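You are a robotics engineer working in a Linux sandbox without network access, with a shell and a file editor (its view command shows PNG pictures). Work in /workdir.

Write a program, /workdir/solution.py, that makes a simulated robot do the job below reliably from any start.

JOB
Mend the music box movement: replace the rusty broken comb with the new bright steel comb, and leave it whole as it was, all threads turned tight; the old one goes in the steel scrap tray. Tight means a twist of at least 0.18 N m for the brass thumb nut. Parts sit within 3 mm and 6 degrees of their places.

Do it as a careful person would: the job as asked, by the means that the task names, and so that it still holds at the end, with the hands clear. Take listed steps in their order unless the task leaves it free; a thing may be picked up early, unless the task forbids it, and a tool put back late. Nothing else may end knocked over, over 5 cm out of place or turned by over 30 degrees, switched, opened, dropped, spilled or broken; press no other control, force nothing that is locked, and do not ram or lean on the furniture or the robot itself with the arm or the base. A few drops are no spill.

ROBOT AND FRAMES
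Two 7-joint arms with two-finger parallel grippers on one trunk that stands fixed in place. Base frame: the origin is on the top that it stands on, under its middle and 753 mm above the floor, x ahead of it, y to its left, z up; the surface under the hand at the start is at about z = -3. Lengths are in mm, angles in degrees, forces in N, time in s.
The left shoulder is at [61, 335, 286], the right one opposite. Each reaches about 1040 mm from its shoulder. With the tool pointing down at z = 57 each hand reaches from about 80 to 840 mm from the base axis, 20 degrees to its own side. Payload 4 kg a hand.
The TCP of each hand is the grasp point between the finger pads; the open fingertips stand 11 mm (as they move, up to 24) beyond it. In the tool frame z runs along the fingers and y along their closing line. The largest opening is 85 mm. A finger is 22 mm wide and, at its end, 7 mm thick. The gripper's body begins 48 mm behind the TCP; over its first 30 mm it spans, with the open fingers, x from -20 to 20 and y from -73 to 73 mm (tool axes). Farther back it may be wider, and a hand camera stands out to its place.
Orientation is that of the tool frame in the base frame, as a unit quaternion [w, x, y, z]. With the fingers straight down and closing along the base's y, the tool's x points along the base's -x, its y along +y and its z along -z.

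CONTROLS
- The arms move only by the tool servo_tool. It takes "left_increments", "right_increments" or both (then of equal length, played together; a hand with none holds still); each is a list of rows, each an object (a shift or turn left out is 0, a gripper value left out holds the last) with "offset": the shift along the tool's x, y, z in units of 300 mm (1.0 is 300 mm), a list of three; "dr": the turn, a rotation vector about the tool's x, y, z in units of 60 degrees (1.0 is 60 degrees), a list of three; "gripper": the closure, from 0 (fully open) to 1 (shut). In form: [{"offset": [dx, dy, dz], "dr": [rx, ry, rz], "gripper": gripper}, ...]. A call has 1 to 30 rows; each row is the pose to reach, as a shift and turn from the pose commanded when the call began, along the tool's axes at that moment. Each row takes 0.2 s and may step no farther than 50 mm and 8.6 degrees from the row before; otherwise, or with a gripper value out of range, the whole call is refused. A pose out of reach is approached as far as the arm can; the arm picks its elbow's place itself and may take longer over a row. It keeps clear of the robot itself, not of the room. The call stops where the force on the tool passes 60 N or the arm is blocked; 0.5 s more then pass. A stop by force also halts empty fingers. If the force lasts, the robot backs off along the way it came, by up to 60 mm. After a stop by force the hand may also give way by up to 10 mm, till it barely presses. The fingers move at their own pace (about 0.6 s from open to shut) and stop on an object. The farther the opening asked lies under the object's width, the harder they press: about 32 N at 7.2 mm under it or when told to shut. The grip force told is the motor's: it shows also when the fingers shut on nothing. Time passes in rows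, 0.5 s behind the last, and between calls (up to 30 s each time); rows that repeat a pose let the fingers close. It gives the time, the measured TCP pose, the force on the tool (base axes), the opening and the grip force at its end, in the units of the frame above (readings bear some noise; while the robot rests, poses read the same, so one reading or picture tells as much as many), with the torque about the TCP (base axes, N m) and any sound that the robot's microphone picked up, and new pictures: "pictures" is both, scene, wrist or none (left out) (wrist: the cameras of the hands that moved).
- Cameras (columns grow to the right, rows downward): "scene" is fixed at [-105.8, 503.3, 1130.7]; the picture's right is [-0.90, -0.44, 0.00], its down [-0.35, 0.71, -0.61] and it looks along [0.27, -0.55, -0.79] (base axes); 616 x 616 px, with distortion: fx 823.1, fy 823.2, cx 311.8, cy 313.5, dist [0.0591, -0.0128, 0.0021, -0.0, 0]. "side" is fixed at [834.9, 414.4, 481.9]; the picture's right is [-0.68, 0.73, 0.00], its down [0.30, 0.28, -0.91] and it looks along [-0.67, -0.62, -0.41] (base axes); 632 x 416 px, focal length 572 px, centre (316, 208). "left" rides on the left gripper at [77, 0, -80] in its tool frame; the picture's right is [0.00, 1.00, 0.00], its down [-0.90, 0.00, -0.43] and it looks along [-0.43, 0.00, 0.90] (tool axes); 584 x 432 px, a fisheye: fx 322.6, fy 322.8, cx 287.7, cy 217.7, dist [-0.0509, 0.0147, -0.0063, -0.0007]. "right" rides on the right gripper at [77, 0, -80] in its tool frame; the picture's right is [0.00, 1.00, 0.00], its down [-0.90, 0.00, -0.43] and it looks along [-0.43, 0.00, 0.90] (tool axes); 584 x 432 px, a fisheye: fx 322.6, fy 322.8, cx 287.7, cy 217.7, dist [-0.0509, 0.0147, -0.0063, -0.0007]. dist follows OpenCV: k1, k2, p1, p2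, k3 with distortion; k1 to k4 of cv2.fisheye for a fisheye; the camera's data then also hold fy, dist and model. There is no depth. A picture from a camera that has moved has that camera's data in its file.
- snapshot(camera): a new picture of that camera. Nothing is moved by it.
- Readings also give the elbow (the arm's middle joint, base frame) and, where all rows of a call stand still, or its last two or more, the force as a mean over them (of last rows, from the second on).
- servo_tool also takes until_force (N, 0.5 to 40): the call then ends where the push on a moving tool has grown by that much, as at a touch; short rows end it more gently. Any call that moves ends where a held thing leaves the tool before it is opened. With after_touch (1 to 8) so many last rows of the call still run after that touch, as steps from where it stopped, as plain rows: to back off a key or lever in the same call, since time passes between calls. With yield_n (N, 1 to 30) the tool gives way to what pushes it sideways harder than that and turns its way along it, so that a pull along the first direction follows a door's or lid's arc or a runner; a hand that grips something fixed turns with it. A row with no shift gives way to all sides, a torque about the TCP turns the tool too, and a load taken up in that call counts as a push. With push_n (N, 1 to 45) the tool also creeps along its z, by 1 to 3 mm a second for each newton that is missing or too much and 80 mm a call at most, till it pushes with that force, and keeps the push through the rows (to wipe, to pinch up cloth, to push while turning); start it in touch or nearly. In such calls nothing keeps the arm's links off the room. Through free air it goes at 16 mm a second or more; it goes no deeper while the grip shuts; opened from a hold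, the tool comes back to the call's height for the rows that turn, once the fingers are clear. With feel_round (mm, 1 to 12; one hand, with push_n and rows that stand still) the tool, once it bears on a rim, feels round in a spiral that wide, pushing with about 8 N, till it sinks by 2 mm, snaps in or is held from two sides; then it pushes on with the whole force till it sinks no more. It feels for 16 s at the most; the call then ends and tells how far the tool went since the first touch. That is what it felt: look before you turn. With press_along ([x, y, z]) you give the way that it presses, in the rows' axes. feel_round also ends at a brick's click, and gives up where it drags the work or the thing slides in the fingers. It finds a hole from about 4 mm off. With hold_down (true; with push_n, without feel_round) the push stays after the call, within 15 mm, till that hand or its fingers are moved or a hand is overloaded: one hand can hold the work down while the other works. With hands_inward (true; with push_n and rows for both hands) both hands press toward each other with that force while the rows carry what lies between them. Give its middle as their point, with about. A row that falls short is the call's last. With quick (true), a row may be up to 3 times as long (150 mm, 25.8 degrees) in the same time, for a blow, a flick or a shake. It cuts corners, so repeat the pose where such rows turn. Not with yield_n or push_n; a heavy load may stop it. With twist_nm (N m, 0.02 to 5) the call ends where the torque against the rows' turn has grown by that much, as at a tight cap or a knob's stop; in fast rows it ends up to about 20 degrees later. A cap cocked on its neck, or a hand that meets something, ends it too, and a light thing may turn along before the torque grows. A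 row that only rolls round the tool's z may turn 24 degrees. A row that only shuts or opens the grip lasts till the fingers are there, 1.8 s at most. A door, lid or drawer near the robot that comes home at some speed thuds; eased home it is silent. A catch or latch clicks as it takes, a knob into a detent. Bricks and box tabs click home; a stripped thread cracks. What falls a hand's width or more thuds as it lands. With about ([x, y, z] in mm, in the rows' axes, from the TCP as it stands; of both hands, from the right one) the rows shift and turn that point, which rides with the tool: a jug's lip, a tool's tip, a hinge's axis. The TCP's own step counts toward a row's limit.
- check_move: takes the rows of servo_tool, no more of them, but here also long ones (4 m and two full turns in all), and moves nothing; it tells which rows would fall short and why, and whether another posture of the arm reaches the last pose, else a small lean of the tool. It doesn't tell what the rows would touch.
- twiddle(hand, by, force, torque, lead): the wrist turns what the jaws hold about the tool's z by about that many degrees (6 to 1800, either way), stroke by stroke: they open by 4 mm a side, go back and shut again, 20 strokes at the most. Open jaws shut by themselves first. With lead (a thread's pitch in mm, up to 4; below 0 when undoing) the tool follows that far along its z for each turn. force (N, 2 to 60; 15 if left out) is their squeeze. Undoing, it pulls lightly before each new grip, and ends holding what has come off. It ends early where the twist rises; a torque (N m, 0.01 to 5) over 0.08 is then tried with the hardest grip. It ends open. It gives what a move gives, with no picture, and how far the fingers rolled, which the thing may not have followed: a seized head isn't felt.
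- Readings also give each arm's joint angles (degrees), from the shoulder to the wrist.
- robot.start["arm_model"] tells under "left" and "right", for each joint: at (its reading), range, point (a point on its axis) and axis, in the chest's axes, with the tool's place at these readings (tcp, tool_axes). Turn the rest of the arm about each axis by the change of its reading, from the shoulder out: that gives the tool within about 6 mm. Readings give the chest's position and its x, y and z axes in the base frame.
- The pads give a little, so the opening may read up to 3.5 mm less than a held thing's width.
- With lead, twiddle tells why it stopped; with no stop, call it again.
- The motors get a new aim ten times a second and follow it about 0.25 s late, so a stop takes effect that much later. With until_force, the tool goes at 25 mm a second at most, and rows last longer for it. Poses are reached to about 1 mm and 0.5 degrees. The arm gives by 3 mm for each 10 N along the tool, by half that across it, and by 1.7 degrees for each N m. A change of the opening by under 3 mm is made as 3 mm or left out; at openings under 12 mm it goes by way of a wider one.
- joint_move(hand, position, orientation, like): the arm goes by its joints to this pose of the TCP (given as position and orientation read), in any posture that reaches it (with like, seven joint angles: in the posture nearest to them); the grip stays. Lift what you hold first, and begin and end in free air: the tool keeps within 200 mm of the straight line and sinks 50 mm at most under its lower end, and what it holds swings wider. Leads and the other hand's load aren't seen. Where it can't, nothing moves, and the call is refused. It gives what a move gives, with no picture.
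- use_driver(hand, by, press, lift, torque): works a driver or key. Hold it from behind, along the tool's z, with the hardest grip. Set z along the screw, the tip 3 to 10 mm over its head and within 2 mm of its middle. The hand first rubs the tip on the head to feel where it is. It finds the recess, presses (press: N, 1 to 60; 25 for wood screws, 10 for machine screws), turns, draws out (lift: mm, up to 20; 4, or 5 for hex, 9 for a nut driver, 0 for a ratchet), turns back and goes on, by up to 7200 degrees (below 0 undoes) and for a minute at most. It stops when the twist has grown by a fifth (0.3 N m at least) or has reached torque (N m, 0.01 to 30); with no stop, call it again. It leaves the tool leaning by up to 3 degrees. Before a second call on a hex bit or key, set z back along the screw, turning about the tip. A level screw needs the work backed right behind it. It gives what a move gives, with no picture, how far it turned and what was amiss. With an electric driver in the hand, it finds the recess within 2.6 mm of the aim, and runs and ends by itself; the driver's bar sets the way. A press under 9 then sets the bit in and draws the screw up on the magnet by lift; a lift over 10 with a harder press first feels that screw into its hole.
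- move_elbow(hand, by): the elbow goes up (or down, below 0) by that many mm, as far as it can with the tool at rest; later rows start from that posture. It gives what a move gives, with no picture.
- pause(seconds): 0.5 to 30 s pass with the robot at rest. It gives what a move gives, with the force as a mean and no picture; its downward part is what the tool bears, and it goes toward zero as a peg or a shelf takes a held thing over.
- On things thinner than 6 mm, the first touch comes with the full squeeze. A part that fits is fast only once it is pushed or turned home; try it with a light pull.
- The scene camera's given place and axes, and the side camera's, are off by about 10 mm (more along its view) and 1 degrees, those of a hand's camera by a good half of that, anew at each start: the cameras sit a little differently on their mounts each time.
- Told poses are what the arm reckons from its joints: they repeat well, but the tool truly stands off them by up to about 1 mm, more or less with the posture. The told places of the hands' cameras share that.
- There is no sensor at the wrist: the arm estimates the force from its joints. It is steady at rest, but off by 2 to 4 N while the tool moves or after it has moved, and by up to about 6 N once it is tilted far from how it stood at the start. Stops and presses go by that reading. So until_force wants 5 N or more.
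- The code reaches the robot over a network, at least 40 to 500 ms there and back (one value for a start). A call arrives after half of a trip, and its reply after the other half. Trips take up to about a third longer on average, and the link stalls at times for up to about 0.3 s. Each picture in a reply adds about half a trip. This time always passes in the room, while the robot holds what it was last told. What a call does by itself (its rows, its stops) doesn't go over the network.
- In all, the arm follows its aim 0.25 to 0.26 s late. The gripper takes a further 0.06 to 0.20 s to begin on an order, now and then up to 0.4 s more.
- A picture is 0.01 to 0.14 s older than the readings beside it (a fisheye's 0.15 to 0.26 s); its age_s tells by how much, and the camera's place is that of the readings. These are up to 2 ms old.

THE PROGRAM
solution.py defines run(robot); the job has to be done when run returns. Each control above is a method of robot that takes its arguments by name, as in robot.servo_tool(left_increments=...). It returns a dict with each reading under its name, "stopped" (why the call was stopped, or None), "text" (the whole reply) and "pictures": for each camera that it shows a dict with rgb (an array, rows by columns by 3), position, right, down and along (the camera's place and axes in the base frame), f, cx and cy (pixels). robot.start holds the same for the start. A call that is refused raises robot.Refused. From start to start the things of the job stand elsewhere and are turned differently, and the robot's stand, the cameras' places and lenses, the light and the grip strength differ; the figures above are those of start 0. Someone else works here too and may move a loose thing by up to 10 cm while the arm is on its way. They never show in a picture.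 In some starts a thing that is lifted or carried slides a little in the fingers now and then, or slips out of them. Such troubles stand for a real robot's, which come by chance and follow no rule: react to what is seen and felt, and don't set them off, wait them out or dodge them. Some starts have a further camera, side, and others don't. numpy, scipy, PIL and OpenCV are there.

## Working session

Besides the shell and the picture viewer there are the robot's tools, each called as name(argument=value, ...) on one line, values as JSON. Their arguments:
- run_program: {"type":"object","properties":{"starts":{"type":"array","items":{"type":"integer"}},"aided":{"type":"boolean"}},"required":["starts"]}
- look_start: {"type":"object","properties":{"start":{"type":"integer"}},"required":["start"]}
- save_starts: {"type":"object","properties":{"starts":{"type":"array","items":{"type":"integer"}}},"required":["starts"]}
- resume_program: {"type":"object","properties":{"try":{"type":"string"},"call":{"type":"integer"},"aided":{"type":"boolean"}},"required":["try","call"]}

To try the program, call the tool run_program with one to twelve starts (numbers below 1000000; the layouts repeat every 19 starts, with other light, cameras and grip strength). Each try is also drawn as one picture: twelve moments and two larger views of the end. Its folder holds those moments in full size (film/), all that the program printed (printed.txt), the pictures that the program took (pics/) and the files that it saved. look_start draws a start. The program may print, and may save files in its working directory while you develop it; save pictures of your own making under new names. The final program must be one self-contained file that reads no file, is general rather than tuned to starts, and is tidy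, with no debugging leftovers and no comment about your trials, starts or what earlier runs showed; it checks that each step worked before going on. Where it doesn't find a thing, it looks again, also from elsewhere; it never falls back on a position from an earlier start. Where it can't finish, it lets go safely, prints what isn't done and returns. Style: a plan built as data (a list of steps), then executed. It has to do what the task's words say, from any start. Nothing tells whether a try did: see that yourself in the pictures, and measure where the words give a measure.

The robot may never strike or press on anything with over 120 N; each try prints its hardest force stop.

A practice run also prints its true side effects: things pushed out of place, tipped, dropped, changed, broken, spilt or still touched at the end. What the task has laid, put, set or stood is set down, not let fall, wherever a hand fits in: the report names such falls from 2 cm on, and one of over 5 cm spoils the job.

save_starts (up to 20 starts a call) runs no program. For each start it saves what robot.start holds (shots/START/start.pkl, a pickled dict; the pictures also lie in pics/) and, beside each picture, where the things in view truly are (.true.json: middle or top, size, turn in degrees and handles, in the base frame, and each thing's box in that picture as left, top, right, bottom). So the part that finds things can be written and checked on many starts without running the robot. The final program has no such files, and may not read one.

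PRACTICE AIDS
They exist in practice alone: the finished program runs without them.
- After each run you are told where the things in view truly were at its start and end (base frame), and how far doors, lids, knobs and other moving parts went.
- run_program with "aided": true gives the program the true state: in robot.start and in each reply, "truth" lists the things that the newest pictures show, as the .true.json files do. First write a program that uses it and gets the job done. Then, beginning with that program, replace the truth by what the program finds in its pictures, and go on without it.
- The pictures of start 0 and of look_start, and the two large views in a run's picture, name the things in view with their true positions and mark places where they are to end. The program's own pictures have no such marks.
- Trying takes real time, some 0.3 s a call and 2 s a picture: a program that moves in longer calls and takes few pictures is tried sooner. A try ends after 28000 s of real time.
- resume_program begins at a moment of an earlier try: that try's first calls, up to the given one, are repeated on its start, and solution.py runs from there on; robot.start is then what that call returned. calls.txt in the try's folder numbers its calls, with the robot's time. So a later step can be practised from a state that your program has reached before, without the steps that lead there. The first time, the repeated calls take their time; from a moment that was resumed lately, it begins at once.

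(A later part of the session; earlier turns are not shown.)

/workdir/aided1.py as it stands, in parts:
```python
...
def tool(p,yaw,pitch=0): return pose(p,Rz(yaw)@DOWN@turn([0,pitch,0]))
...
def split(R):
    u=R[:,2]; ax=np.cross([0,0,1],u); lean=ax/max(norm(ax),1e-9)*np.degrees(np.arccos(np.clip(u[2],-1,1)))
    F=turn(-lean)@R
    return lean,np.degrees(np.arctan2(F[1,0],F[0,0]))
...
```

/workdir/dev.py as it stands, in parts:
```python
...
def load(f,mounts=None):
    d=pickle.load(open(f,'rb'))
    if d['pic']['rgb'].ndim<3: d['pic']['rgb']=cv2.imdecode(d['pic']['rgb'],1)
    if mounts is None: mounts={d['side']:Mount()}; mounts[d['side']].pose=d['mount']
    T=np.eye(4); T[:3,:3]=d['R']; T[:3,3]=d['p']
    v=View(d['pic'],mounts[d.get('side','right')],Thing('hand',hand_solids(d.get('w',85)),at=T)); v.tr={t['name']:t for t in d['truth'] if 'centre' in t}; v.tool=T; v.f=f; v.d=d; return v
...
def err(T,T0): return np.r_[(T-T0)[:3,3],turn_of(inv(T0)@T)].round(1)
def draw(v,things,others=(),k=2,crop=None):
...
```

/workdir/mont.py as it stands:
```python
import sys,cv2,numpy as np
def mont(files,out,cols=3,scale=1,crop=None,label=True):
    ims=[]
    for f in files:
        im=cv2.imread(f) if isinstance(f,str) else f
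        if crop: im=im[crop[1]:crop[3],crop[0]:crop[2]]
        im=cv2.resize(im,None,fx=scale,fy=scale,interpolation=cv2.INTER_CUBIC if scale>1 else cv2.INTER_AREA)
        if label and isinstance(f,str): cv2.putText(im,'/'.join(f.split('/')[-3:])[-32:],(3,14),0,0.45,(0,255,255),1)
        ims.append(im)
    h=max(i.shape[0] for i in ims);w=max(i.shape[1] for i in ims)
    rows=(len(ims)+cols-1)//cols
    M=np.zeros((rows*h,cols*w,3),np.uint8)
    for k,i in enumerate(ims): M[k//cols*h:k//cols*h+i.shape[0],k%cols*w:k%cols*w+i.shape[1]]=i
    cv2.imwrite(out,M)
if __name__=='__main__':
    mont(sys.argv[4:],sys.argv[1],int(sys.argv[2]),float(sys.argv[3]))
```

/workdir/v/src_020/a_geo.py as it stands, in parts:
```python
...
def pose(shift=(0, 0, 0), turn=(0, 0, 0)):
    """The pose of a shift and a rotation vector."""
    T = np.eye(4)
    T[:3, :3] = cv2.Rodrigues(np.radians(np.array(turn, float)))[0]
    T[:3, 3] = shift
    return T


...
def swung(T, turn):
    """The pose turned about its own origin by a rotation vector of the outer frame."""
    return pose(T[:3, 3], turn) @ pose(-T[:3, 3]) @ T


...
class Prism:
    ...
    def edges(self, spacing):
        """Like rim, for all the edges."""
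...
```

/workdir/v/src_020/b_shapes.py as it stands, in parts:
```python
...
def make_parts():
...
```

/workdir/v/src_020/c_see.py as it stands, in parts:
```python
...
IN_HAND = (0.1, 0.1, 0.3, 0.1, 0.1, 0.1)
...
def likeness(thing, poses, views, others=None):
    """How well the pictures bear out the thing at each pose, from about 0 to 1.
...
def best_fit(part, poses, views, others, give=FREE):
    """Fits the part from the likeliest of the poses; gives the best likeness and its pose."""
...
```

run_program(starts=[205,208,209,210,211,212,213,214,215,216])

```text
start 205: the program ran to its end; ended at 731 s after 400 calls; force stops 0; side effects: none; picture: runs/020_start205/film.png
truly, at the start (base frame, mm): music box movement middle [250.0, -21.0, 43.0], turned -94.0 degrees; bright steel comb middle [161.0, 218.0, 8.0], turned -72.0 degrees; black clamp bar middle [220.0, -19.0, 61.0], turned -94.0 degrees; brass thumb nut middle [220.0, -19.0, 73.0], turned -94.0 degrees; rusty broken comb middle [234.0, -20.0, 52.0], turned -94.0 degrees; steel scrap tray top [217.0, -209.0, 10.0], turned -94.0 degrees; music box movement leaflet middle [465.0, -107.0, 131.0], turned -94.0 degrees; red model lodge middle [659.0, 114.0, 70.0], turned 86.0 degrees; yellow model bakery middle [637.0, -209.0, 68.0], turned 86.0 degrees; green model mill middle [666.0, 227.0, 73.0], turned 86.0 degrees; blue model chapel middle [630.0, -322.0, 80.0], turned 86.0 degrees; red project board middle [250.0, -21.0, 2.0], turned -94.0 degrees; black light hub middle [648.0, -48.0, 32.0], turned 86.0 degrees; white plug middle [732.0, -258.0, 13.0], turned 86.0 degrees; white plug middle [756.0, 91.0, 13.0], turned 86.0 degrees; steel scrap tray middle [217.0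, -209.0, 15.0], turned -94.0 degrees
truly, at the end (base frame, mm): music box movement middle [249.0, -23.0, 43.0], turned -93.0 degrees; bright steel comb middle [233.0, -22.0, 51.0], turned -93.0 degrees; black clamp bar middle [219.0, -22.0, 61.0], turned -94.0 degrees; brass thumb nut middle [219.0, -21.0, 73.0], turned -84.0 degrees; rusty broken comb middle [217.0, -211.0, 16.0], turned 176.0 degrees; steel scrap tray top [217.0, -209.0, 10.0], turned -94.0 degrees
The comb is replaced and the nut is tight.

start 208: the program ran to its end; ended at 746 s after 397 calls; force stops 0; side effects: none; picture: runs/020_start208/film.png
truly, at the start (base frame, mm): music box movement middle [214.0, -5.0, 38.0], turned -103.0 degrees; bright steel comb middle [154.0, 180.0, 7.0], turned -42.0 degrees; black clamp bar middle [185.0, 2.0, 56.0], turned -103.0 degrees; brass thumb nut middle [185.0, 2.0, 68.0], turned -103.0 degrees; rusty broken comb middle [198.0, -1.0, 47.0], turned -103.0 degrees; steel scrap tray top [152.0, -185.0, 5.0], turned -103.0 degrees; music box movement leaflet middle [424.0, -39.0, 126.0], turned -103.0 degrees; yellow model bakery middle [567.0, -251.0, 63.0], turned 77.0 degrees; blue model chapel middle [542.0, -361.0, 75.0], turned 77.0 degrees; red model lodge middle [639.0, 65.0, 65.0], turned 77.0 degrees; green model mill middle [664.0, 175.0, 68.0], turned 77.0 degrees; black light hub middle [603.0, -93.0, 27.0], turned 77.0 degrees; white plug middle [653.0, -314.0, 8.0], turned 77.0 degrees; white plug middle [666.0, -257.0, 8.0], turned 77.0 degrees; red project board middle [214.0, -5.0, -3.0], turned -103.0 degrees; white plug middle [628.0, -427.0, 8.0], turned 77.0 degrees
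truly, at the end (base frame, mm): music box movement middle [209.0, -2.0, 38.0], turned -104.0 degrees; bright steel comb middle [194.0, 1.0, 46.0], turned -104.0 degrees; black clamp bar middle [180.0, 5.0, 56.0], turned -104.0 degrees; brass thumb nut middle [180.0, 5.0, 68.0], turned -147.0 degrees; rusty broken comb middle [151.0, -193.0, 11.0], turned -175.0 degrees; steel scrap tray top [154.0, -181.0, 5.0], turned -104.0 degrees
The comb is replaced and the nut is tight.

start 209: the program ran to its end; ended at 785 s after 435 calls; force stops 0; side effects: none; picture: runs/020_start209/film.png
truly, at the start (base frame, mm): music box movement middle [262.0, -36.0, 37.0], turned -100.0 degrees; bright steel comb middle [273.0, 111.0, 5.0], turned 93.0 degrees; black clamp bar middle [233.0, -30.0, 55.0], turned -100.0 degrees; brass thumb nut middle [233.0, -30.0, 67.0], turned -100.0 degrees; rusty broken comb middle [246.0, -33.0, 45.0], turned -100.0 degrees; steel scrap tray top [209.0, -219.0, 4.0], turned -100.0 degrees; music box movement leaflet middle [468.0, -122.0, 124.0], turned -100.0 degrees; yellow model bakery middle [626.0, -265.0, 61.0], turned 80.0 degrees; blue model chapel middle [607.0, -377.0, 73.0], turned 80.0 degrees; black light hub middle [655.0, -106.0, 26.0], turned 80.0 degrees; white plug middle [716.0, -324.0, 7.0], turned 80.0 degrees; red project board middle [262.0, -36.0, -4.0], turned -100.0 degrees; steel scrap tray middle [209.0, -219.0, 9.0], turned -100.0 degrees; white plug middle [746.0, -152.0, 7.0], turned 80.0 degrees; brown project board middle [759.0, -124.0, 11.0], turned 80.0 degrees; red model lodge middle [683.0, 54.0, 64.0], turned 80.0 degrees
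truly, at the end (base frame, mm): music box movement middle [261.0, -37.0, 37.0], turned -100.0 degrees; bright steel comb middle [245.0, -34.0, 45.0], turned -100.0 degrees; black clamp bar middle [232.0, -32.0, 55.0], turned -100.0 degrees; brass thumb nut middle [232.0, -31.0, 67.0], turned -141.0 degrees; rusty broken comb middle [210.0, -220.0, 9.0], turned 170.0 degrees; steel scrap tray top [209.0, -219.0, 4.0], turned -100.0 degrees
Setback: the new comb slipped out of the fingers
The comb is replaced and the nut is tight.

start 210: the program ran to its end; ended at 750 s after 404 calls; force stops 0; side effects: none; picture: runs/020_start210/film.png
truly, at the start (base frame, mm): music box movement middle [261.0, -45.0, 41.0], turned -97.0 degrees; bright steel comb middle [191.0, 127.0, 9.0], turned 104.0 degrees; black clamp bar middle [231.0, -42.0, 59.0], turned -97.0 degrees; brass thumb nut middle [231.0, -42.0, 71.0], turned -97.0 degrees; rusty broken comb middle [245.0, -43.0, 49.0], turned -97.0 degrees; steel scrap tray top [219.0, -232.0, 8.0], turned -97.0 degrees; music box movement leaflet middle [482.0, -87.0, 129.0], turned -97.0 degrees; blue model chapel middle [618.0, -374.0, 78.0], turned 82.0 degrees; green model mill middle [692.0, 171.0, 71.0], turned 82.0 degrees; red project board middle [261.0, -45.0, 0.0], turned -97.0 degrees; steel scrap tray middle [219.0, -232.0, 13.0], turned -97.0 degrees; brown project board middle [760.0, -116.0, 15.0], turned 82.0 degrees; white lead middle [817.0, -388.0, 7.0]
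truly, at the end (base frame, mm): music box movement middle [261.0, -46.0, 41.0], turned -96.0 degrees; bright steel comb middle [245.0, -44.0, 49.0], turned -97.0 degrees; black clamp bar middle [231.0, -43.0, 59.0], turned -96.0 degrees; brass thumb nut middle [231.0, -43.0, 71.0], turned -130.0 degrees; rusty broken comb middle [220.0, -233.0, 13.0], turned 173.0 degrees; steel scrap tray top [219.0, -232.0, 8.0], turned -97.0 degrees
The comb is replaced and the nut is tight.

start 211: the program ran to its end; ended at 729 s after 398 calls; force stops 0; side effects: none; picture: runs/020_start211/film.png
truly, at the start (base frame, mm): music box movement middle [284.0, -36.0, 41.0], turned -93.0 degrees; bright steel comb middle [255.0, 127.0, 10.0], turned -154.0 degrees; black clamp bar middle [254.0, -34.0, 59.0], turned -93.0 degrees; brass thumb nut middle [254.0, -34.0, 71.0], turned -93.0 degrees; rusty broken comb middle [267.0, -35.0, 50.0], turned -93.0 degrees; steel scrap tray top [253.0, -224.0, 8.0], turned -93.0 degrees; yellow model bakery middle [673.0, -220.0, 66.0], turned 87.0 degrees; blue model chapel middle [667.0, -332.0, 78.0], turned 87.0 degrees; music box movement leaflet middle [502.0, -32.0, 129.0], turned -92.0 degrees; black light hub middle [682.0, -58.0, 30.0], turned 87.0 degrees; white plug middle [769.0, -267.0, 11.0], turned 87.0 degrees; steel scrap tray middle [253.0, -224.0, 13.0], turned -93.0 degrees; red model lodge middle [691.0, 104.0, 68.0], turned 87.0 degrees; green model mill middle [697.0, 217.0, 71.0], turned 87.0 degrees; red project board middle [284.0, -36.0, 0.0], turned -93.0 degrees; brown project board middle [787.0, -64.0, 15.0], turned 87.0 degrees
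truly, at the end (base frame, mm): music box movement middle [284.0, -35.0, 41.0], turned -93.0 degrees; bright steel comb middle [268.0, -34.0, 49.0], turned -94.0 degrees; black clamp bar middle [255.0, -34.0, 59.0], turned -93.0 degrees; brass thumb nut middle [255.0, -34.0, 71.0], turned -73.0 degrees; rusty broken comb middle [253.0, -225.0, 14.0], turned 177.0 degrees; steel scrap tray top [253.0, -224.0, 8.0], turned -93.0 degrees
The comb is replaced and the nut is tight.

start 212: the program ran to its end; ended at 711 s after 428 calls; force stops 0; side effects: none; picture: runs/020_start212/film.png
truly, at the start (base frame, mm): music box movement middle [273.0, -13.0, 43.0], turned -95.0 degrees; bright steel comb middle [194.0, 235.0, 12.0], turned -15.0 degrees; black clamp bar middle [243.0, -10.0, 62.0], turned -95.0 degrees; brass thumb nut middle [243.0, -10.0, 74.0], turned -95.0 degrees; rusty broken comb middle [256.0, -11.0, 52.0], turned -95.0 degrees; steel scrap tray top [235.0, -200.0, 10.0], turned -95.0 degrees; music box movement leaflet middle [492.0, 24.0, 131.0], turned -94.0 degrees; green model mill middle [695.0, 225.0, 73.0], turned 85.0 degrees; red model lodge middle [685.0, 113.0, 71.0], turned 85.0 degrees; blue model chapel middle [645.0, -323.0, 80.0], turned 85.0 degrees; yellow model bakery middle [655.0, -210.0, 68.0], turned 85.0 degrees; steel scrap tray middle [235.0, -200.0, 15.0], turned -95.0 degrees; black light hub middle [670.0, -49.0, 32.0], turned 85.0 degrees; white plug middle [749.0, -261.0, 13.0], turned 85.0 degrees; white plug middle [781.0, 87.0, 13.0], turned 85.0 degrees; red project board middle [273.0, -13.0, 2.0], turned -95.0 degrees
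truly, at the end (base frame, mm): music box movement middle [270.0, -15.0, 43.0], turned -95.0 degrees; bright steel comb middle [254.0, -14.0, 52.0], turned -96.0 degrees; black clamp bar middle [240.0, -12.0, 62.0], turned -95.0 degrees; brass thumb nut middle [240.0, -12.0, 74.0], turned -115.0 degrees; rusty broken comb middle [236.0, -202.0, 16.0], turned 175.0 degrees; steel scrap tray top [236.0, -200.0, 10.0], turned -95.0 degrees
The comb is replaced and the nut is tight.

start 213: the program ran to its end; ended at 812 s after 411 calls; force stops 0; side effects: none; picture: runs/020_start213/film.png
truly, at the start (base frame, mm): music box movement middle [267.0, -51.0, 43.0], turned -100.0 degrees; bright steel comb middle [218.0, 176.0, 12.0], turned -34.0 degrees; black clamp bar middle [237.0, -46.0, 61.0], turned -100.0 degrees; brass thumb nut middle [237.0, -46.0, 73.0], turned -100.0 degrees; rusty broken comb middle [251.0, -48.0, 52.0], turned -100.0 degrees; steel scrap tray top [215.0, -235.0, 10.0], turned -100.0 degrees; music box movement leaflet middle [464.0, -167.0, 131.0], turned -99.0 degrees; steel scrap tray middle [215.0, -235.0, 15.0], turned -100.0 degrees; black light hub middle [660.0, -119.0, 32.0], turned 80.0 degrees; red model lodge middle [687.0, 41.0, 70.0], turned 80.0 degrees; green model mill middle [707.0, 152.0, 73.0], turned 80.0 degrees; red project board middle [267.0, -51.0, 2.0], turned -100.0 degrees; brown project board middle [764.0, -137.0, 17.0], turned 80.0 degrees
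truly, at the end (base frame, mm): music box movement middle [265.0, -52.0, 43.0], turned -100.0 degrees; bright steel comb middle [248.0, -49.0, 51.0], turned -100.0 degrees; black clamp bar middle [235.0, -47.0, 61.0], turned -99.0 degrees; brass thumb nut middle [235.0, -47.0, 73.0], turned -148.0 degrees; rusty broken comb middle [214.0, -236.0, 16.0], turned 170.0 degrees; steel scrap tray top [214.0, -235.0, 10.0], turned -100.0 degrees
Setback: the bar slipped out of the fingers
The comb is replaced and the nut is tight.

start 214: the program ran to its end; ended at 678 s after 384 calls; force stops 0; side effects: none; picture: runs/020_start214/film.png
truly, at the start (base frame, mm): music box movement middle [299.0, -1.0, 42.0], turned -91.0 degrees; bright steel comb middle [203.0, 188.0, 11.0], turned -19.0 degrees; black clamp bar middle [269.0, -1.0, 61.0], turned -91.0 degrees; brass thumb nut middle [269.0, -1.0, 73.0], turned -91.0 degrees; rusty broken comb middle [283.0, -1.0, 51.0], turned -91.0 degrees; steel scrap tray top [275.0, -191.0, 9.0], turned -91.0 degrees; yellow model bakery middle [695.0, -171.0, 67.0], turned 89.0 degrees; music box movement leaflet middle [524.0, 13.0, 130.0], turned -91.0 degrees; blue model chapel middle [693.0, -284.0, 79.0], turned 89.0 degrees; steel scrap tray middle [275.0, -191.0, 14.0], turned -91.0 degrees; black light hub middle [698.0, -9.0, 31.0], turned 89.0 degrees; red model lodge middle [701.0, 153.0, 70.0], turned 89.0 degrees; red project board middle [299.0, -1.0, 1.0], turned -91.0 degrees; green model mill middle [704.0, 266.0, 72.0], turned 89.0 degrees; white plug middle [792.0, -215.0, 12.0], turned 89.0 degrees; brown project board middle [804.0, -11.0, 16.0], turned 89.0 degrees
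truly, at the end (base frame, mm): music box movement middle [298.0, -1.0, 42.0], turned -91.0 degrees; bright steel comb middle [282.0, -1.0, 51.0], turned -91.0 degrees; black clamp bar middle [268.0, 0.0, 61.0], turned -91.0 degrees; brass thumb nut middle [268.0, 0.0, 73.0], turned -107.0 degrees; rusty broken comb middle [274.0, -193.0, 15.0], turned 179.0 degrees; steel scrap tray top [275.0, -190.0, 9.0], turned -91.0 degrees
The comb is replaced and the nut is tight.

start 215: the program ran to its end; ended at 551 s after 270 calls; force stops 0; side effects: none; picture: runs/020_start215/film.png
truly, at the start (base frame, mm): music box movement middle [240.0, 6.0, 40.0], turned -85.0 degrees; bright steel comb middle [164.0, 227.0, 9.0], turned 146.0 degrees; black clamp bar middle [211.0, 4.0, 59.0], turned -85.0 degrees; brass thumb nut middle [210.0, 4.0, 71.0], turned -85.0 degrees; rusty broken comb middle [224.0, 5.0, 49.0], turned -85.0 degrees; steel scrap tray top [236.0, -185.0, 7.0], turned -85.0 degrees; green model mill middle [615.0, 314.0, 70.0], turned 95.0 degrees; red model lodge middle [624.0, 201.0, 68.0], turned 95.0 degrees; music box movement leaflet middle [458.0, 25.0, 128.0], turned -85.0 degrees; white plug middle [719.0, 252.0, 10.0], turned 95.0 degrees; yellow model bakery middle [652.0, -122.0, 65.0], turned 95.0 degrees; black light hub middle [638.0, 40.0, 29.0], turned 95.0 degrees; blue model chapel middle [661.0, -234.0, 77.0], turned 95.0 degrees; white lead middle [814.0, 318.0, 6.0]; white plug middle [733.0, 78.0, 10.0], turned 95.0 degrees; steel scrap tray middle [236.0, -185.0, 12.0], turned -85.0 degrees
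truly, at the end (base frame, mm): music box movement middle [211.0, -2.0, 40.0], turned -86.0 degrees; bright steel comb middle [195.0, -3.0, 49.0], turned -87.0 degrees; black clamp bar middle [181.0, -4.0, 59.0], turned -86.0 degrees; brass thumb nut middle [237.0, 167.0, 11.0], turned -115.0 degrees; rusty broken comb middle [236.0, -186.0, 13.0], turned -176.0 degrees; steel scrap tray top [236.0, -184.0, 7.0], turned -85.0 degrees
Setback: the bar does not go over the stud
Setback: the hands find no way to take the bar
Setback: the hands find no way to take the bar
Setback: the hands find no way to take the bar
Setback: the hands find no way to take the bar
Setback: the hands find no way to take the bar
Setback: the hands find no way to take the bar
Not done: fit the clamp bar; put the thumb nut on; run the thumb nut down; tighten the thumb nut; leave the movement in its place; see that the thumb nut is down; see that the old comb is still in the tray

start 216: the program ran to its end; ended at 703 s after 415 calls; force stops 0; side effects: none; picture: runs/020_start216/film.png
truly, at the start (base frame, mm): music box movement middle [218.0, -5.0, 40.0], turned -105.0 degrees; bright steel comb middle [151.0, 171.0, 6.0], turned -170.0 degrees; black clamp bar middle [189.0, 2.0, 59.0], turned -105.0 degrees; brass thumb nut middle [189.0, 2.0, 71.0], turned -105.0 degrees; rusty broken comb middle [202.0, -1.0, 49.0], turned -105.0 degrees; steel scrap tray top [150.0, -184.0, 7.0], turned -105.0 degrees; music box movement leaflet middle [430.0, -69.0, 128.0], turned -104.0 degrees; yellow model bakery middle [563.0, -263.0, 65.0], turned 75.0 degrees; black light hub middle [604.0, -106.0, 29.0], turned 75.0 degrees; blue model chapel middle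 [535.0, -372.0, 77.0], turned 75.0 degrees; green model mill middle [673.0, 160.0, 70.0], turned 75.0 degrees; red model lodge middle [645.0, 51.0, 68.0], turned 75.0 degrees; white plug middle [692.0, -159.0, 10.0], turned 75.0 degrees; brown project board middle [706.0, -132.0, 14.0], turned 75.0 degrees; white plug middle [647.0, -328.0, 10.0], turned 75.0 degrees; red project board middle [218.0, -5.0, -1.0], turned -105.0 degrees
truly, at the end (base frame, mm): music box movement middle [218.0, -7.0, 40.0], turned -104.0 degrees; bright steel comb middle [203.0, -3.0, 49.0], turned -105.0 degrees; black clamp bar middle [189.0, 1.0, 59.0], turned -104.0 degrees; brass thumb nut middle [189.0, 1.0, 71.0], turned -163.0 degrees; rusty broken comb middle [151.0, -185.0, 13.0], turned 166.0 degrees; steel scrap tray top [151.0, -184.0, 7.0], turned -105.0 degrees
Setback: the nut is not where it was
The comb is replaced and the nut is tight.
```

```bash
cd /workdir && n=$(grep -n "put_on ('bar'" runs/020_start215/log.txt | head -1 | cut -d: -f1); sed -n "$n,+75p" runs/020_start215/log.txt | sed -E 's/ J \[[^]]*\]//' | cut -c1-250
```

```text
 400.5 carry_out ==== put_on ('bar',) #216
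 402.3    . r #217 [210.3   3.7 128.4] y-124 t0 F [ 1.3  0.5 -0.6] Tz -0.21 w 85.3 g0 
 405.4    . r #218 [159.3 140.2  62.6] y-52 t0 F [0.6 0.3 0.8] Tz 0.02 w 85.3 g0 
 405.4    . look 57
 407.9    . r #220 [159.2 140.2  63.2] y-112 t0 F [1.  0.7 0.2] Tz -0.23 w 85.3 g0 
 407.9    . look 58
 407.9 recognise bar v57-58 0.86 bar at[160.1 139.8   5.5] y95 t0 (0s)
 407.9    . check every row is in reach
 407.9 choose bar hold [ 0.  -0.  24.4] p0.0 w50 goal [ 0.  0. 51.] t0 (0s)
 410.1    . r #223 [159.6 140.6 128. ] y-112 t0 F [ 1.8  0.7 -0.5] Tz -0.16 w 85.3 g0 
 411.9    . r #224 [159.6 139.9  55. ] y-85 t0 F [1.1 0.  0.9] Tz 0.02 w 62.4 g0 
 411.9    . look 59
 413.2    . r #226 [159.3 138.4  42.6] y-86 t0 F [0.7 1.2 0.3] Tz 0.1 w 62.4 g0 
 413.2 settle miss [ 0.  -0.6 -0.8]
 414.0    . r #227 [159.8 139.8  44.5] y-86 t0 F [1.5 1.2 0.6] Tz 0.01 w 62.4 g0 
 414.0 settle miss [0.5 0.8 1.1]
 414.8    . r #228 [159.7 138.5  43. ] y-86 t0 F [1.9 1.5 1. ] Tz -0.01 w 62.4 g0 
 414.8 settle miss [ 0.4 -0.5 -0.4]
 415.6    . r #229 [159.7 138.7  43.1] y-86 t0 F [2.  1.4 1. ] Tz 0.0 w 62.4 g0 
 415.6 settle miss [ 0.4 -0.3 -0.3]
 415.6    . look 60
 417.9    . r #231 [159.  138.9  25.3] y-86 t0 F [0.9 0.5 1.4] Tz 0.09 w 62.4 g0 until_force 
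 419.4    . r #232 [159.2 139.4  25.8] y-85 t0 F [0.7 0.8 0.6] Tz -0.03 w 50.0 g32 
 423.6    . r #233 [209.3   2.2 111.7] y-175 t0 F [ 1.2 -0.6  0. ] Tz -0.07 w 50.0 g31 
 423.6    . look 61
 423.6 check_hold [ 0.7  0.  24.3] p0.0 bar at[210.    2.3  91.9] y5 t0
 423.6 check_hold v61 [ 0.7 -0.  22. ] p-6.0 bar at[209.5   2.2  94.2] y5 t6 L0.75 (0s)
 423.6 track movement at[240.3   5.9  40.1] y5 t0 L0.86 (0s)
 424.7    . r #235 [212.5   3.8 103.7] y-175 t6 F [ 0.7 -0.4  6.2] Tz 0.05 w 50.0 g32 
 424.7 settle miss [0.5 0.3 1.7]
 425.5    . r #236 [212.5   3.8 103.7] y-175 t6 F [1.3 0.  6.7] Tz 0.05 w 50.0 g32 
 425.5 settle miss [0.5 0.3 1.7]
 426.4    . r #237 [212.4   3.9 103.7] y-175 t6 F [ 1.  -0.4  9. ] Tz 0.05 w 50.0 g33 
 426.4 settle miss [0.4 0.4 1.7]
 427.2    . r #238 [212.4   3.9 103.7] y-175 t6 F [ 0.8 -0.9 11.5] Tz 0.05 w 50.0 g32 
 427.2 settle miss [0.4 0.4 1.7]
 428.7    . r #239 [210.9   3.7 100.9] y-175 t6 F [1.4 0.3 0.2] Tz 0.03 w 50.0 g32 until_force 
 428.7    . look 62
 428.7 check_hold [ 0.7 -0.  22. ] p-6.0 bar at[209.3   3.5  83.5] y5 t0
 428.7 check_hold v62 [ 0.7 -0.  20.1] p-18.0 bar at[208.6   3.5  85.2] y5 t12 L0.79 (0s)
 438.8    . r #241 [215.7   5.1  93.3] y-175 t6 F [1.4 1.2 1.6] Tz 0.18 w 50.0 g32 feel_round the right tool went since the first touch: [5.0, 1.7, -6.3] | stopped in row 3 (right hand): it sank and bears again, or is held from two sides; the command
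 440.0    . r #242 [215.7   5.1  93.3] y-175 t6 F [1.3 1.2 1.3] Tz 0.18 w 50.0 g32 until_force 
 440.0    . look 63
 440.0 check_hold [ 0.7 -0.  20.1] p-18.0 bar at[213.4   4.9  77.6] y5 t12
 440.0 check_hold v63 [ 0.7 -0.  20.1] p-24.0 bar at[212.9   4.8  77.6] y5 t18 L0.60 (0s)
 447.1    . r #244 [216.3  -2.9  93.2] y-175 t6 F [ 6.5 -1.5  6.2] Tz 0.0 w 50.0 g32 feel_round the right tool went since the first touch: [0.7, -7.9, -0.3]
 448.3    . r #245 [216.4  -3.1  93.1] y-175 t6 F [1.6 1.4 0.7] Tz -0.02 w 50.0 g32 until_force 
 448.3    . look 64
 448.3 check_hold [ 0.7 -0.  20.1] p-24.0 bar at[213.6  -3.3  77.3] y5 t18
 448.3 check_hold v64 [ 0.7 -0.  20.1] p-18.0 bar at[214.1  -3.3  77.4] y5 t12 L0.64 (0s)
 458.8    . r #247 [207.3  -4.6  91.2] y-174 t6 F [ 0.5 -3.6  5.6] Tz 0.0 w 50.0 g32 feel_round the right tool went since the first touch: [-8.9, -1.4, -1.9]
 460.0    . r #248 [207.4  -4.5  91. ] y-174 t6 F [ 0.7 -2.3  1.7] Tz 0.0 w 50.0 g32 until_force 
 460.0    . look 65
 460.0 check_hold [ 0.7 -0.  20.1] p-18.0 bar at[205.1  -4.8  75.3] y6 t12
 460.0 check_hold v65 [ 0.6 -0.  20. ] p-18.0 bar at[205.1  -4.8  75.4] y6 t12 L0.61 (0s)
 466.6    . r #250 [205.6  -2.7  84.1] y-175 t6 F [0.7 0.1 1.3] Tz 0.04 w 50.0 g32 feel_round the right tool went since the first touch: [-1.9, 1.8, -6.6] | stopped in row 3 (right hand): it sank and bears again, or is held from two sides; the comman
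 467.8    . r #251 [205.6  -2.7  84.1] y-175 t6 F [0.8 0.3 1.3] Tz 0.01 w 50.0 g32 until_force 
 467.8    . look 66
 467.8 check_hold [ 0.6 -0.  20. ] p-18.0 bar at[203.3  -2.9  68.5] y5 t12
 467.8 check_hold v66 [ 0.6  0.  18.8] p-12.0 bar at[203.8  -2.9  69.8] y5 t6 L0.59 (0s)
 475.3    . r #253 [198.2  -5.   83.7] y-175 t6 F [ 4.2 -4.   5. ] Tz -0.05 w 50.0 g32 feel_round the right tool went since the first touch: [-7.4, -2.3, -0.3]
 476.5    . r #254 [198.2  -4.9  83.7] y-175 t6 F [ 2.7 -1.9  0.7] Tz -0.09 w 50.0 g32 until_force 
 476.5    . look 67
 476.5 check_hold [ 0.6  0.  18.8] p-12.0 bar at[196.3  -5.2  69.4] y5 t6
 476.5 check_hold v67 [ 0.5  0.  19.8] p-18.0 bar at[195.8  -5.3  68.3] y5 t12 L0.60 (0s)
 486.5    . r #256 [192.6  -6.5  78.4] y-176 t6 F [0.1 1.  0.6] Tz 0.13 w 50.0 g31 feel_round the right tool went since the first touch: [-5.4, -1.5, -5.5] | stopped in row 3 (right hand): it sank and bears again, or is held from two sides; the comma
 487.8    . r #257 [192.6  -6.6  78.4] y-176 t6 F [0.7 0.8 1.2] Tz 0.12 w 50.0 g32 until_force 
 487.8    . look 68
 487.8 check_hold [ 0.5  0.  19.8] p-18.0 bar at[190.1  -6.7  63. ] y4 t12
 487.8 check_hold v68 [ 0.5  0.  19.6] p-12.0 bar at[190.5  -6.7  63.4] y4 t6 L0.65 (0s)
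 505.3    . r #259 [190.5  -3.6  77.3] y-176 t6 F [-0.5 -3.7  6.7] Tz -0.19 w 50.0 g32 feel_round the right tool went since the first touch: [-2.4, 3.0, -0.9]
 506.5    . r #260 [190.6  -3.5  77. ] y-176 t6 F [ 0.4 -1.4  1.6] Tz -0.07 w 50.0 g31 until_force 
 506.5    . look 69
 506.5 check_hold [ 0.5  0.  19.6] p-12.0 bar at[188.5  -3.6  62. ] y4 t6
 506.5 check_hold v69 [ 0.4  0.  17.4] p-6.0 bar at[189.1  -3.6  64.2] y4 t0 L0.58 (0s)
 523.7    . r #262 [186.6  -4.   76.7] y-178 t6 F [ 4.  -1.2  6.7] Tz 0.05 w 50.0 g32 feel_round the right tool went since the first touch: [-4.1, -0.5, -0.3]
```

```bash
cd /workdir && for d in runs/020_*; do echo "$d feel $(grep -c feel_round $d/log.txt) $(grep 'stroke wring' $d/log.txt | tail -1 | sed -E 's/.*(out .*) nut.*/\1/') checks $(grep -c 'check_hold v' $d/log.txt)"; done
```

```text
runs/020_start205 feel 0 out 1 drag 0.1 up -25 checks 6
runs/020_start208 feel 1 out 1 drag -0.0 up -67 checks 8
runs/020_start209 feel 0 out 1 drag -0.1 up -95 checks 7
runs/020_start210 feel 0 out 1 drag 0.2 up -130 checks 7
runs/020_start211 feel 0 out 1 drag 0.1 up -116 checks 6
runs/020_start212 feel 2 out 1 drag 0.2 up -116 checks 9
runs/020_start213 feel 0 out 1 drag 0.2 up -108 checks 6
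runs/020_start214 feel 1 out 1 drag 0.2 up -18 checks 8
runs/020_start215 feel 8  checks 13
runs/020_start216 feel 1 out 1 drag -0.1 up -81 checks 7
```

```bash
cd /workdir && cat show.py dev.py t10.py; sed -n '/523.7    . r #262/,+45p' runs/020_start215/log.txt | grep -v '   \. ' | cut -c1-200
```

```text
from dev import *
import sys
# show.py dir:part:firstview:lastview ...   (pose taken from the view after the last)
ims=[]
for a in sys.argv[1:]:
    d,name,*vs=a.split(':'); vs=list(map(int,vs)); name={'old':'old comb','new':'new comb'}.get(name,name)
    p={q.name:q for q in make_parts()}[name]; p.pose=pickle.load(open(f'runs/{d}/v{vs[-1]:03d}.pkl','rb'))['poses'][name]
    for n in vs[:-1]:
        v=load(f'runs/{d}/v{n:03d}.pkl'); c=copy(p); c.pose=pose(v.tr[NAMES[name]]['centre']); c.edges=c.edges[:1]*0
        im=draw(v,[c,p],k=2,crop=140); cv2.putText(im,f'{d[9:]} v{n}',(3,14),0,0.45,(0,255,255),1); ims.append(im)
mont(ims,'pics/m.png',cols=min(4,len(ims)))
# scratch helpers for offline work on recorded pictures
import glob,pickle,numpy as np,cv2
from mont import mont
np.set_printoptions(suppress=True,precision=2,linewidth=200)
exec(''.join(open(f).read() for f in sorted(glob.glob('/workdir/src/*.py'))))
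NAMES={'nut':'brass thumb nut','bar':'black clamp bar','old comb':'rusty broken comb','new comb':'bright steel comb','movement':'music box movement','tray':'steel scrap tray','board':'red project board'}
def load(f,mounts=None):
    d=pickle.load(open(f,'rb'))
    if d['pic']['rgb'].ndim<3: d['pic']['rgb']=cv2.imdecode(d['pic']['rgb'],1)
    if mounts is None: mounts={d['side']:Mount()}; mounts[d['side']].pose=d['mount']
    T=np.eye(4); T[:3,:3]=d['R']; T[:3,3]=d['p']
    v=View(d['pic'],mounts[d.get('side','right')],Thing('hand',hand_solids(d.get('w',85)),at=T)); v.tr={t['name']:t for t in d['truth'] if 'centre' in t}; v.tool=T; v.f=f; v.d=d; return v
def truepose(v,name):
    t=v.tr[NAMES[name]]; off={'nut':(0,0,-7.5),'bar':(0,0,-4.5),'movement':(-30,0,-37),'tray':(0,0,-9),'board':(0,0,4)}.get(name,(-13.5,0,-5.5))
    return pose(t['centre'],(0,0,t['yaw']+90))@pose(off)
def err(T,T0): return np.r_[(T-T0)[:3,3],turn_of(inv(T0)@T)].round(1)
def draw(v,things,others=(),k=2,crop=None):
    im=cv2.resize(np.uint8(v.rgb[:,:,::-1]),None,fx=k,fy=k,interpolation=cv2.INTER_CUBIC); pt=lambda u:tuple(((u+.5)*k-.5).round().astype(int).tolist())
    for t in things:
        pl,px,n,f=v.outline(t,t.pose); f&=v.sees(pl,[t]+[o for o in others if o is not t])
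        for u in px[f]: cv2.circle(im,pt(u),1,(255,60,0),-1)
    for u in v.spots: cv2.drawMarker(im,pt(u),(0,255,0),0,5)
    if crop:
        c=np.clip(pt(v.project(things[0].pose[:3,3])[0]),crop,np.array(im.shape[1::-1])-crop); im=im[c[1]-crop:c[1]+crop,c[0]-crop:c[0]+crop]
    return im
RUNS=['runs/010_start2']+sorted(glob.glob('runs/011_*'))
from dev import *
import re,sys
C={'nut':(0,0,7.5),'bar':(0,0,4.5)}
for d in sorted(sum([glob.glob(f'runs/{a}_*') for a in sys.argv[1:]],[])):
    for n in re.findall(r'check_hold v(\d+)',open(d+'/log.txt').read()):
        v=load(f'{d}/v{int(n):03d}.pkl'); p={q.name:q for q in make_parts()}[v.d['load']]; hold=v.d['hold']; tool=v.tool
        p.pose=tool@hold; t=v.tr[NAMES[p.name]]
        bias=placed(v.d['poses']['movement'],(30,0,37))[0]-v.tr[NAMES['movement']]['centre']
        def e(T): return turned(inv(tool),placed(T,C.get(p.name,(13.5,0,5.5)))[0]-t['centre']-bias).round(1)
        s='%s v%s %-8s true t%s | none %s L%.2f'%(d[5:],n,p.name,t.get('tilt'),e(p.pose),likeness(p,p.pose,[v],[]))
        for give in ((.1,.1,.3,.1,.1,.1),(.04,.04,.15,.04,.04,.04)):
            slid=[tool@pose((0,0,z))@swung(hold,(0,pitch,0)) for z,pitch in product(range(-2,9,1),range(-12,13,3))]
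            sc,T=best_fit(p,slid,[v],[],give); s+=' | %s t%.0f L%.2f'%(e(T),tilt_of(T),sc)
        print(s)
 523.7 SETBACK in slip_on the bar does not go over the stud
 524.9 SETBACK in choose the hands find no way to take the bar
 524.9 SETBACK in choose the hands find no way to take the bar
 524.9 SETBACK in choose the hands find no way to take the bar
 524.9 SETBACK in choose the hands find no way to take the bar
 524.9 SETBACK in choose the hands find no way to take the bar
 524.9 SETBACK in choose the hands find no way to take the bar
 524.9 carry_out ==== withdraw () #263
 524.9 SETBACK in choose the hands find no way to take the bar
 537.6 release bar at[184.7  -4.   64.1] y3 t1 h56.5
```

```bash
cd /workdir && cat > t15.py <<'E'
from dev import *
import sys
ims=[]
for a in sys.argv[1:]:
    d,*ns=a.split(':')
    for n in map(int,ns):
        v=load(f'runs/{d}/v{n:03d}.pkl'); p={q.name:q for q in make_parts()}[v.d['load']]; p.pose=v.tool@v.d['hold']
        c=copy(p); c.edges=c.edges[:1]*0
        slid=[v.tool@pose((0,0,z))@swung(v.d['hold'],(0,pitch,0)) for z,pitch in product(range(-6,9),range(-12,13,6))]
        ims.append(draw(v,[c],k=3,crop=260)[130:390]); l0=likeness(p,p.pose,[v],[])
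        ims.append(draw(v,[c,p],k=3,crop=260)[130:390]); sc,p.pose=best_fit(p,slid,[v],[],IN_HAND)
        ims.append(draw(v,[c,p],k=3,crop=260)[130:390]); print(d,n,l0,sc,err(inv(v.tool)@p.pose,v.d['hold']), v.d['pic'].get('age_s'))
mont(ims,'pics/m.png',cols=3)
E
python t15.py 020_start215:61:62:63
```

```text
020_start215 61 0.21615259341468646 0.7512521226910461 [-0.1 -0.  -2.3  0.  -6.   0. ] 0.195
020_start215 62 0.29396266773928514 0.7880747201574188 [  0.    0.   -1.9  -0.  -12.   -0. ] 0.165
020_start215 63 0.5559253943111986 0.5954214709648841 [-0. -0. -0.  0. -6.  0.] 0.179
```

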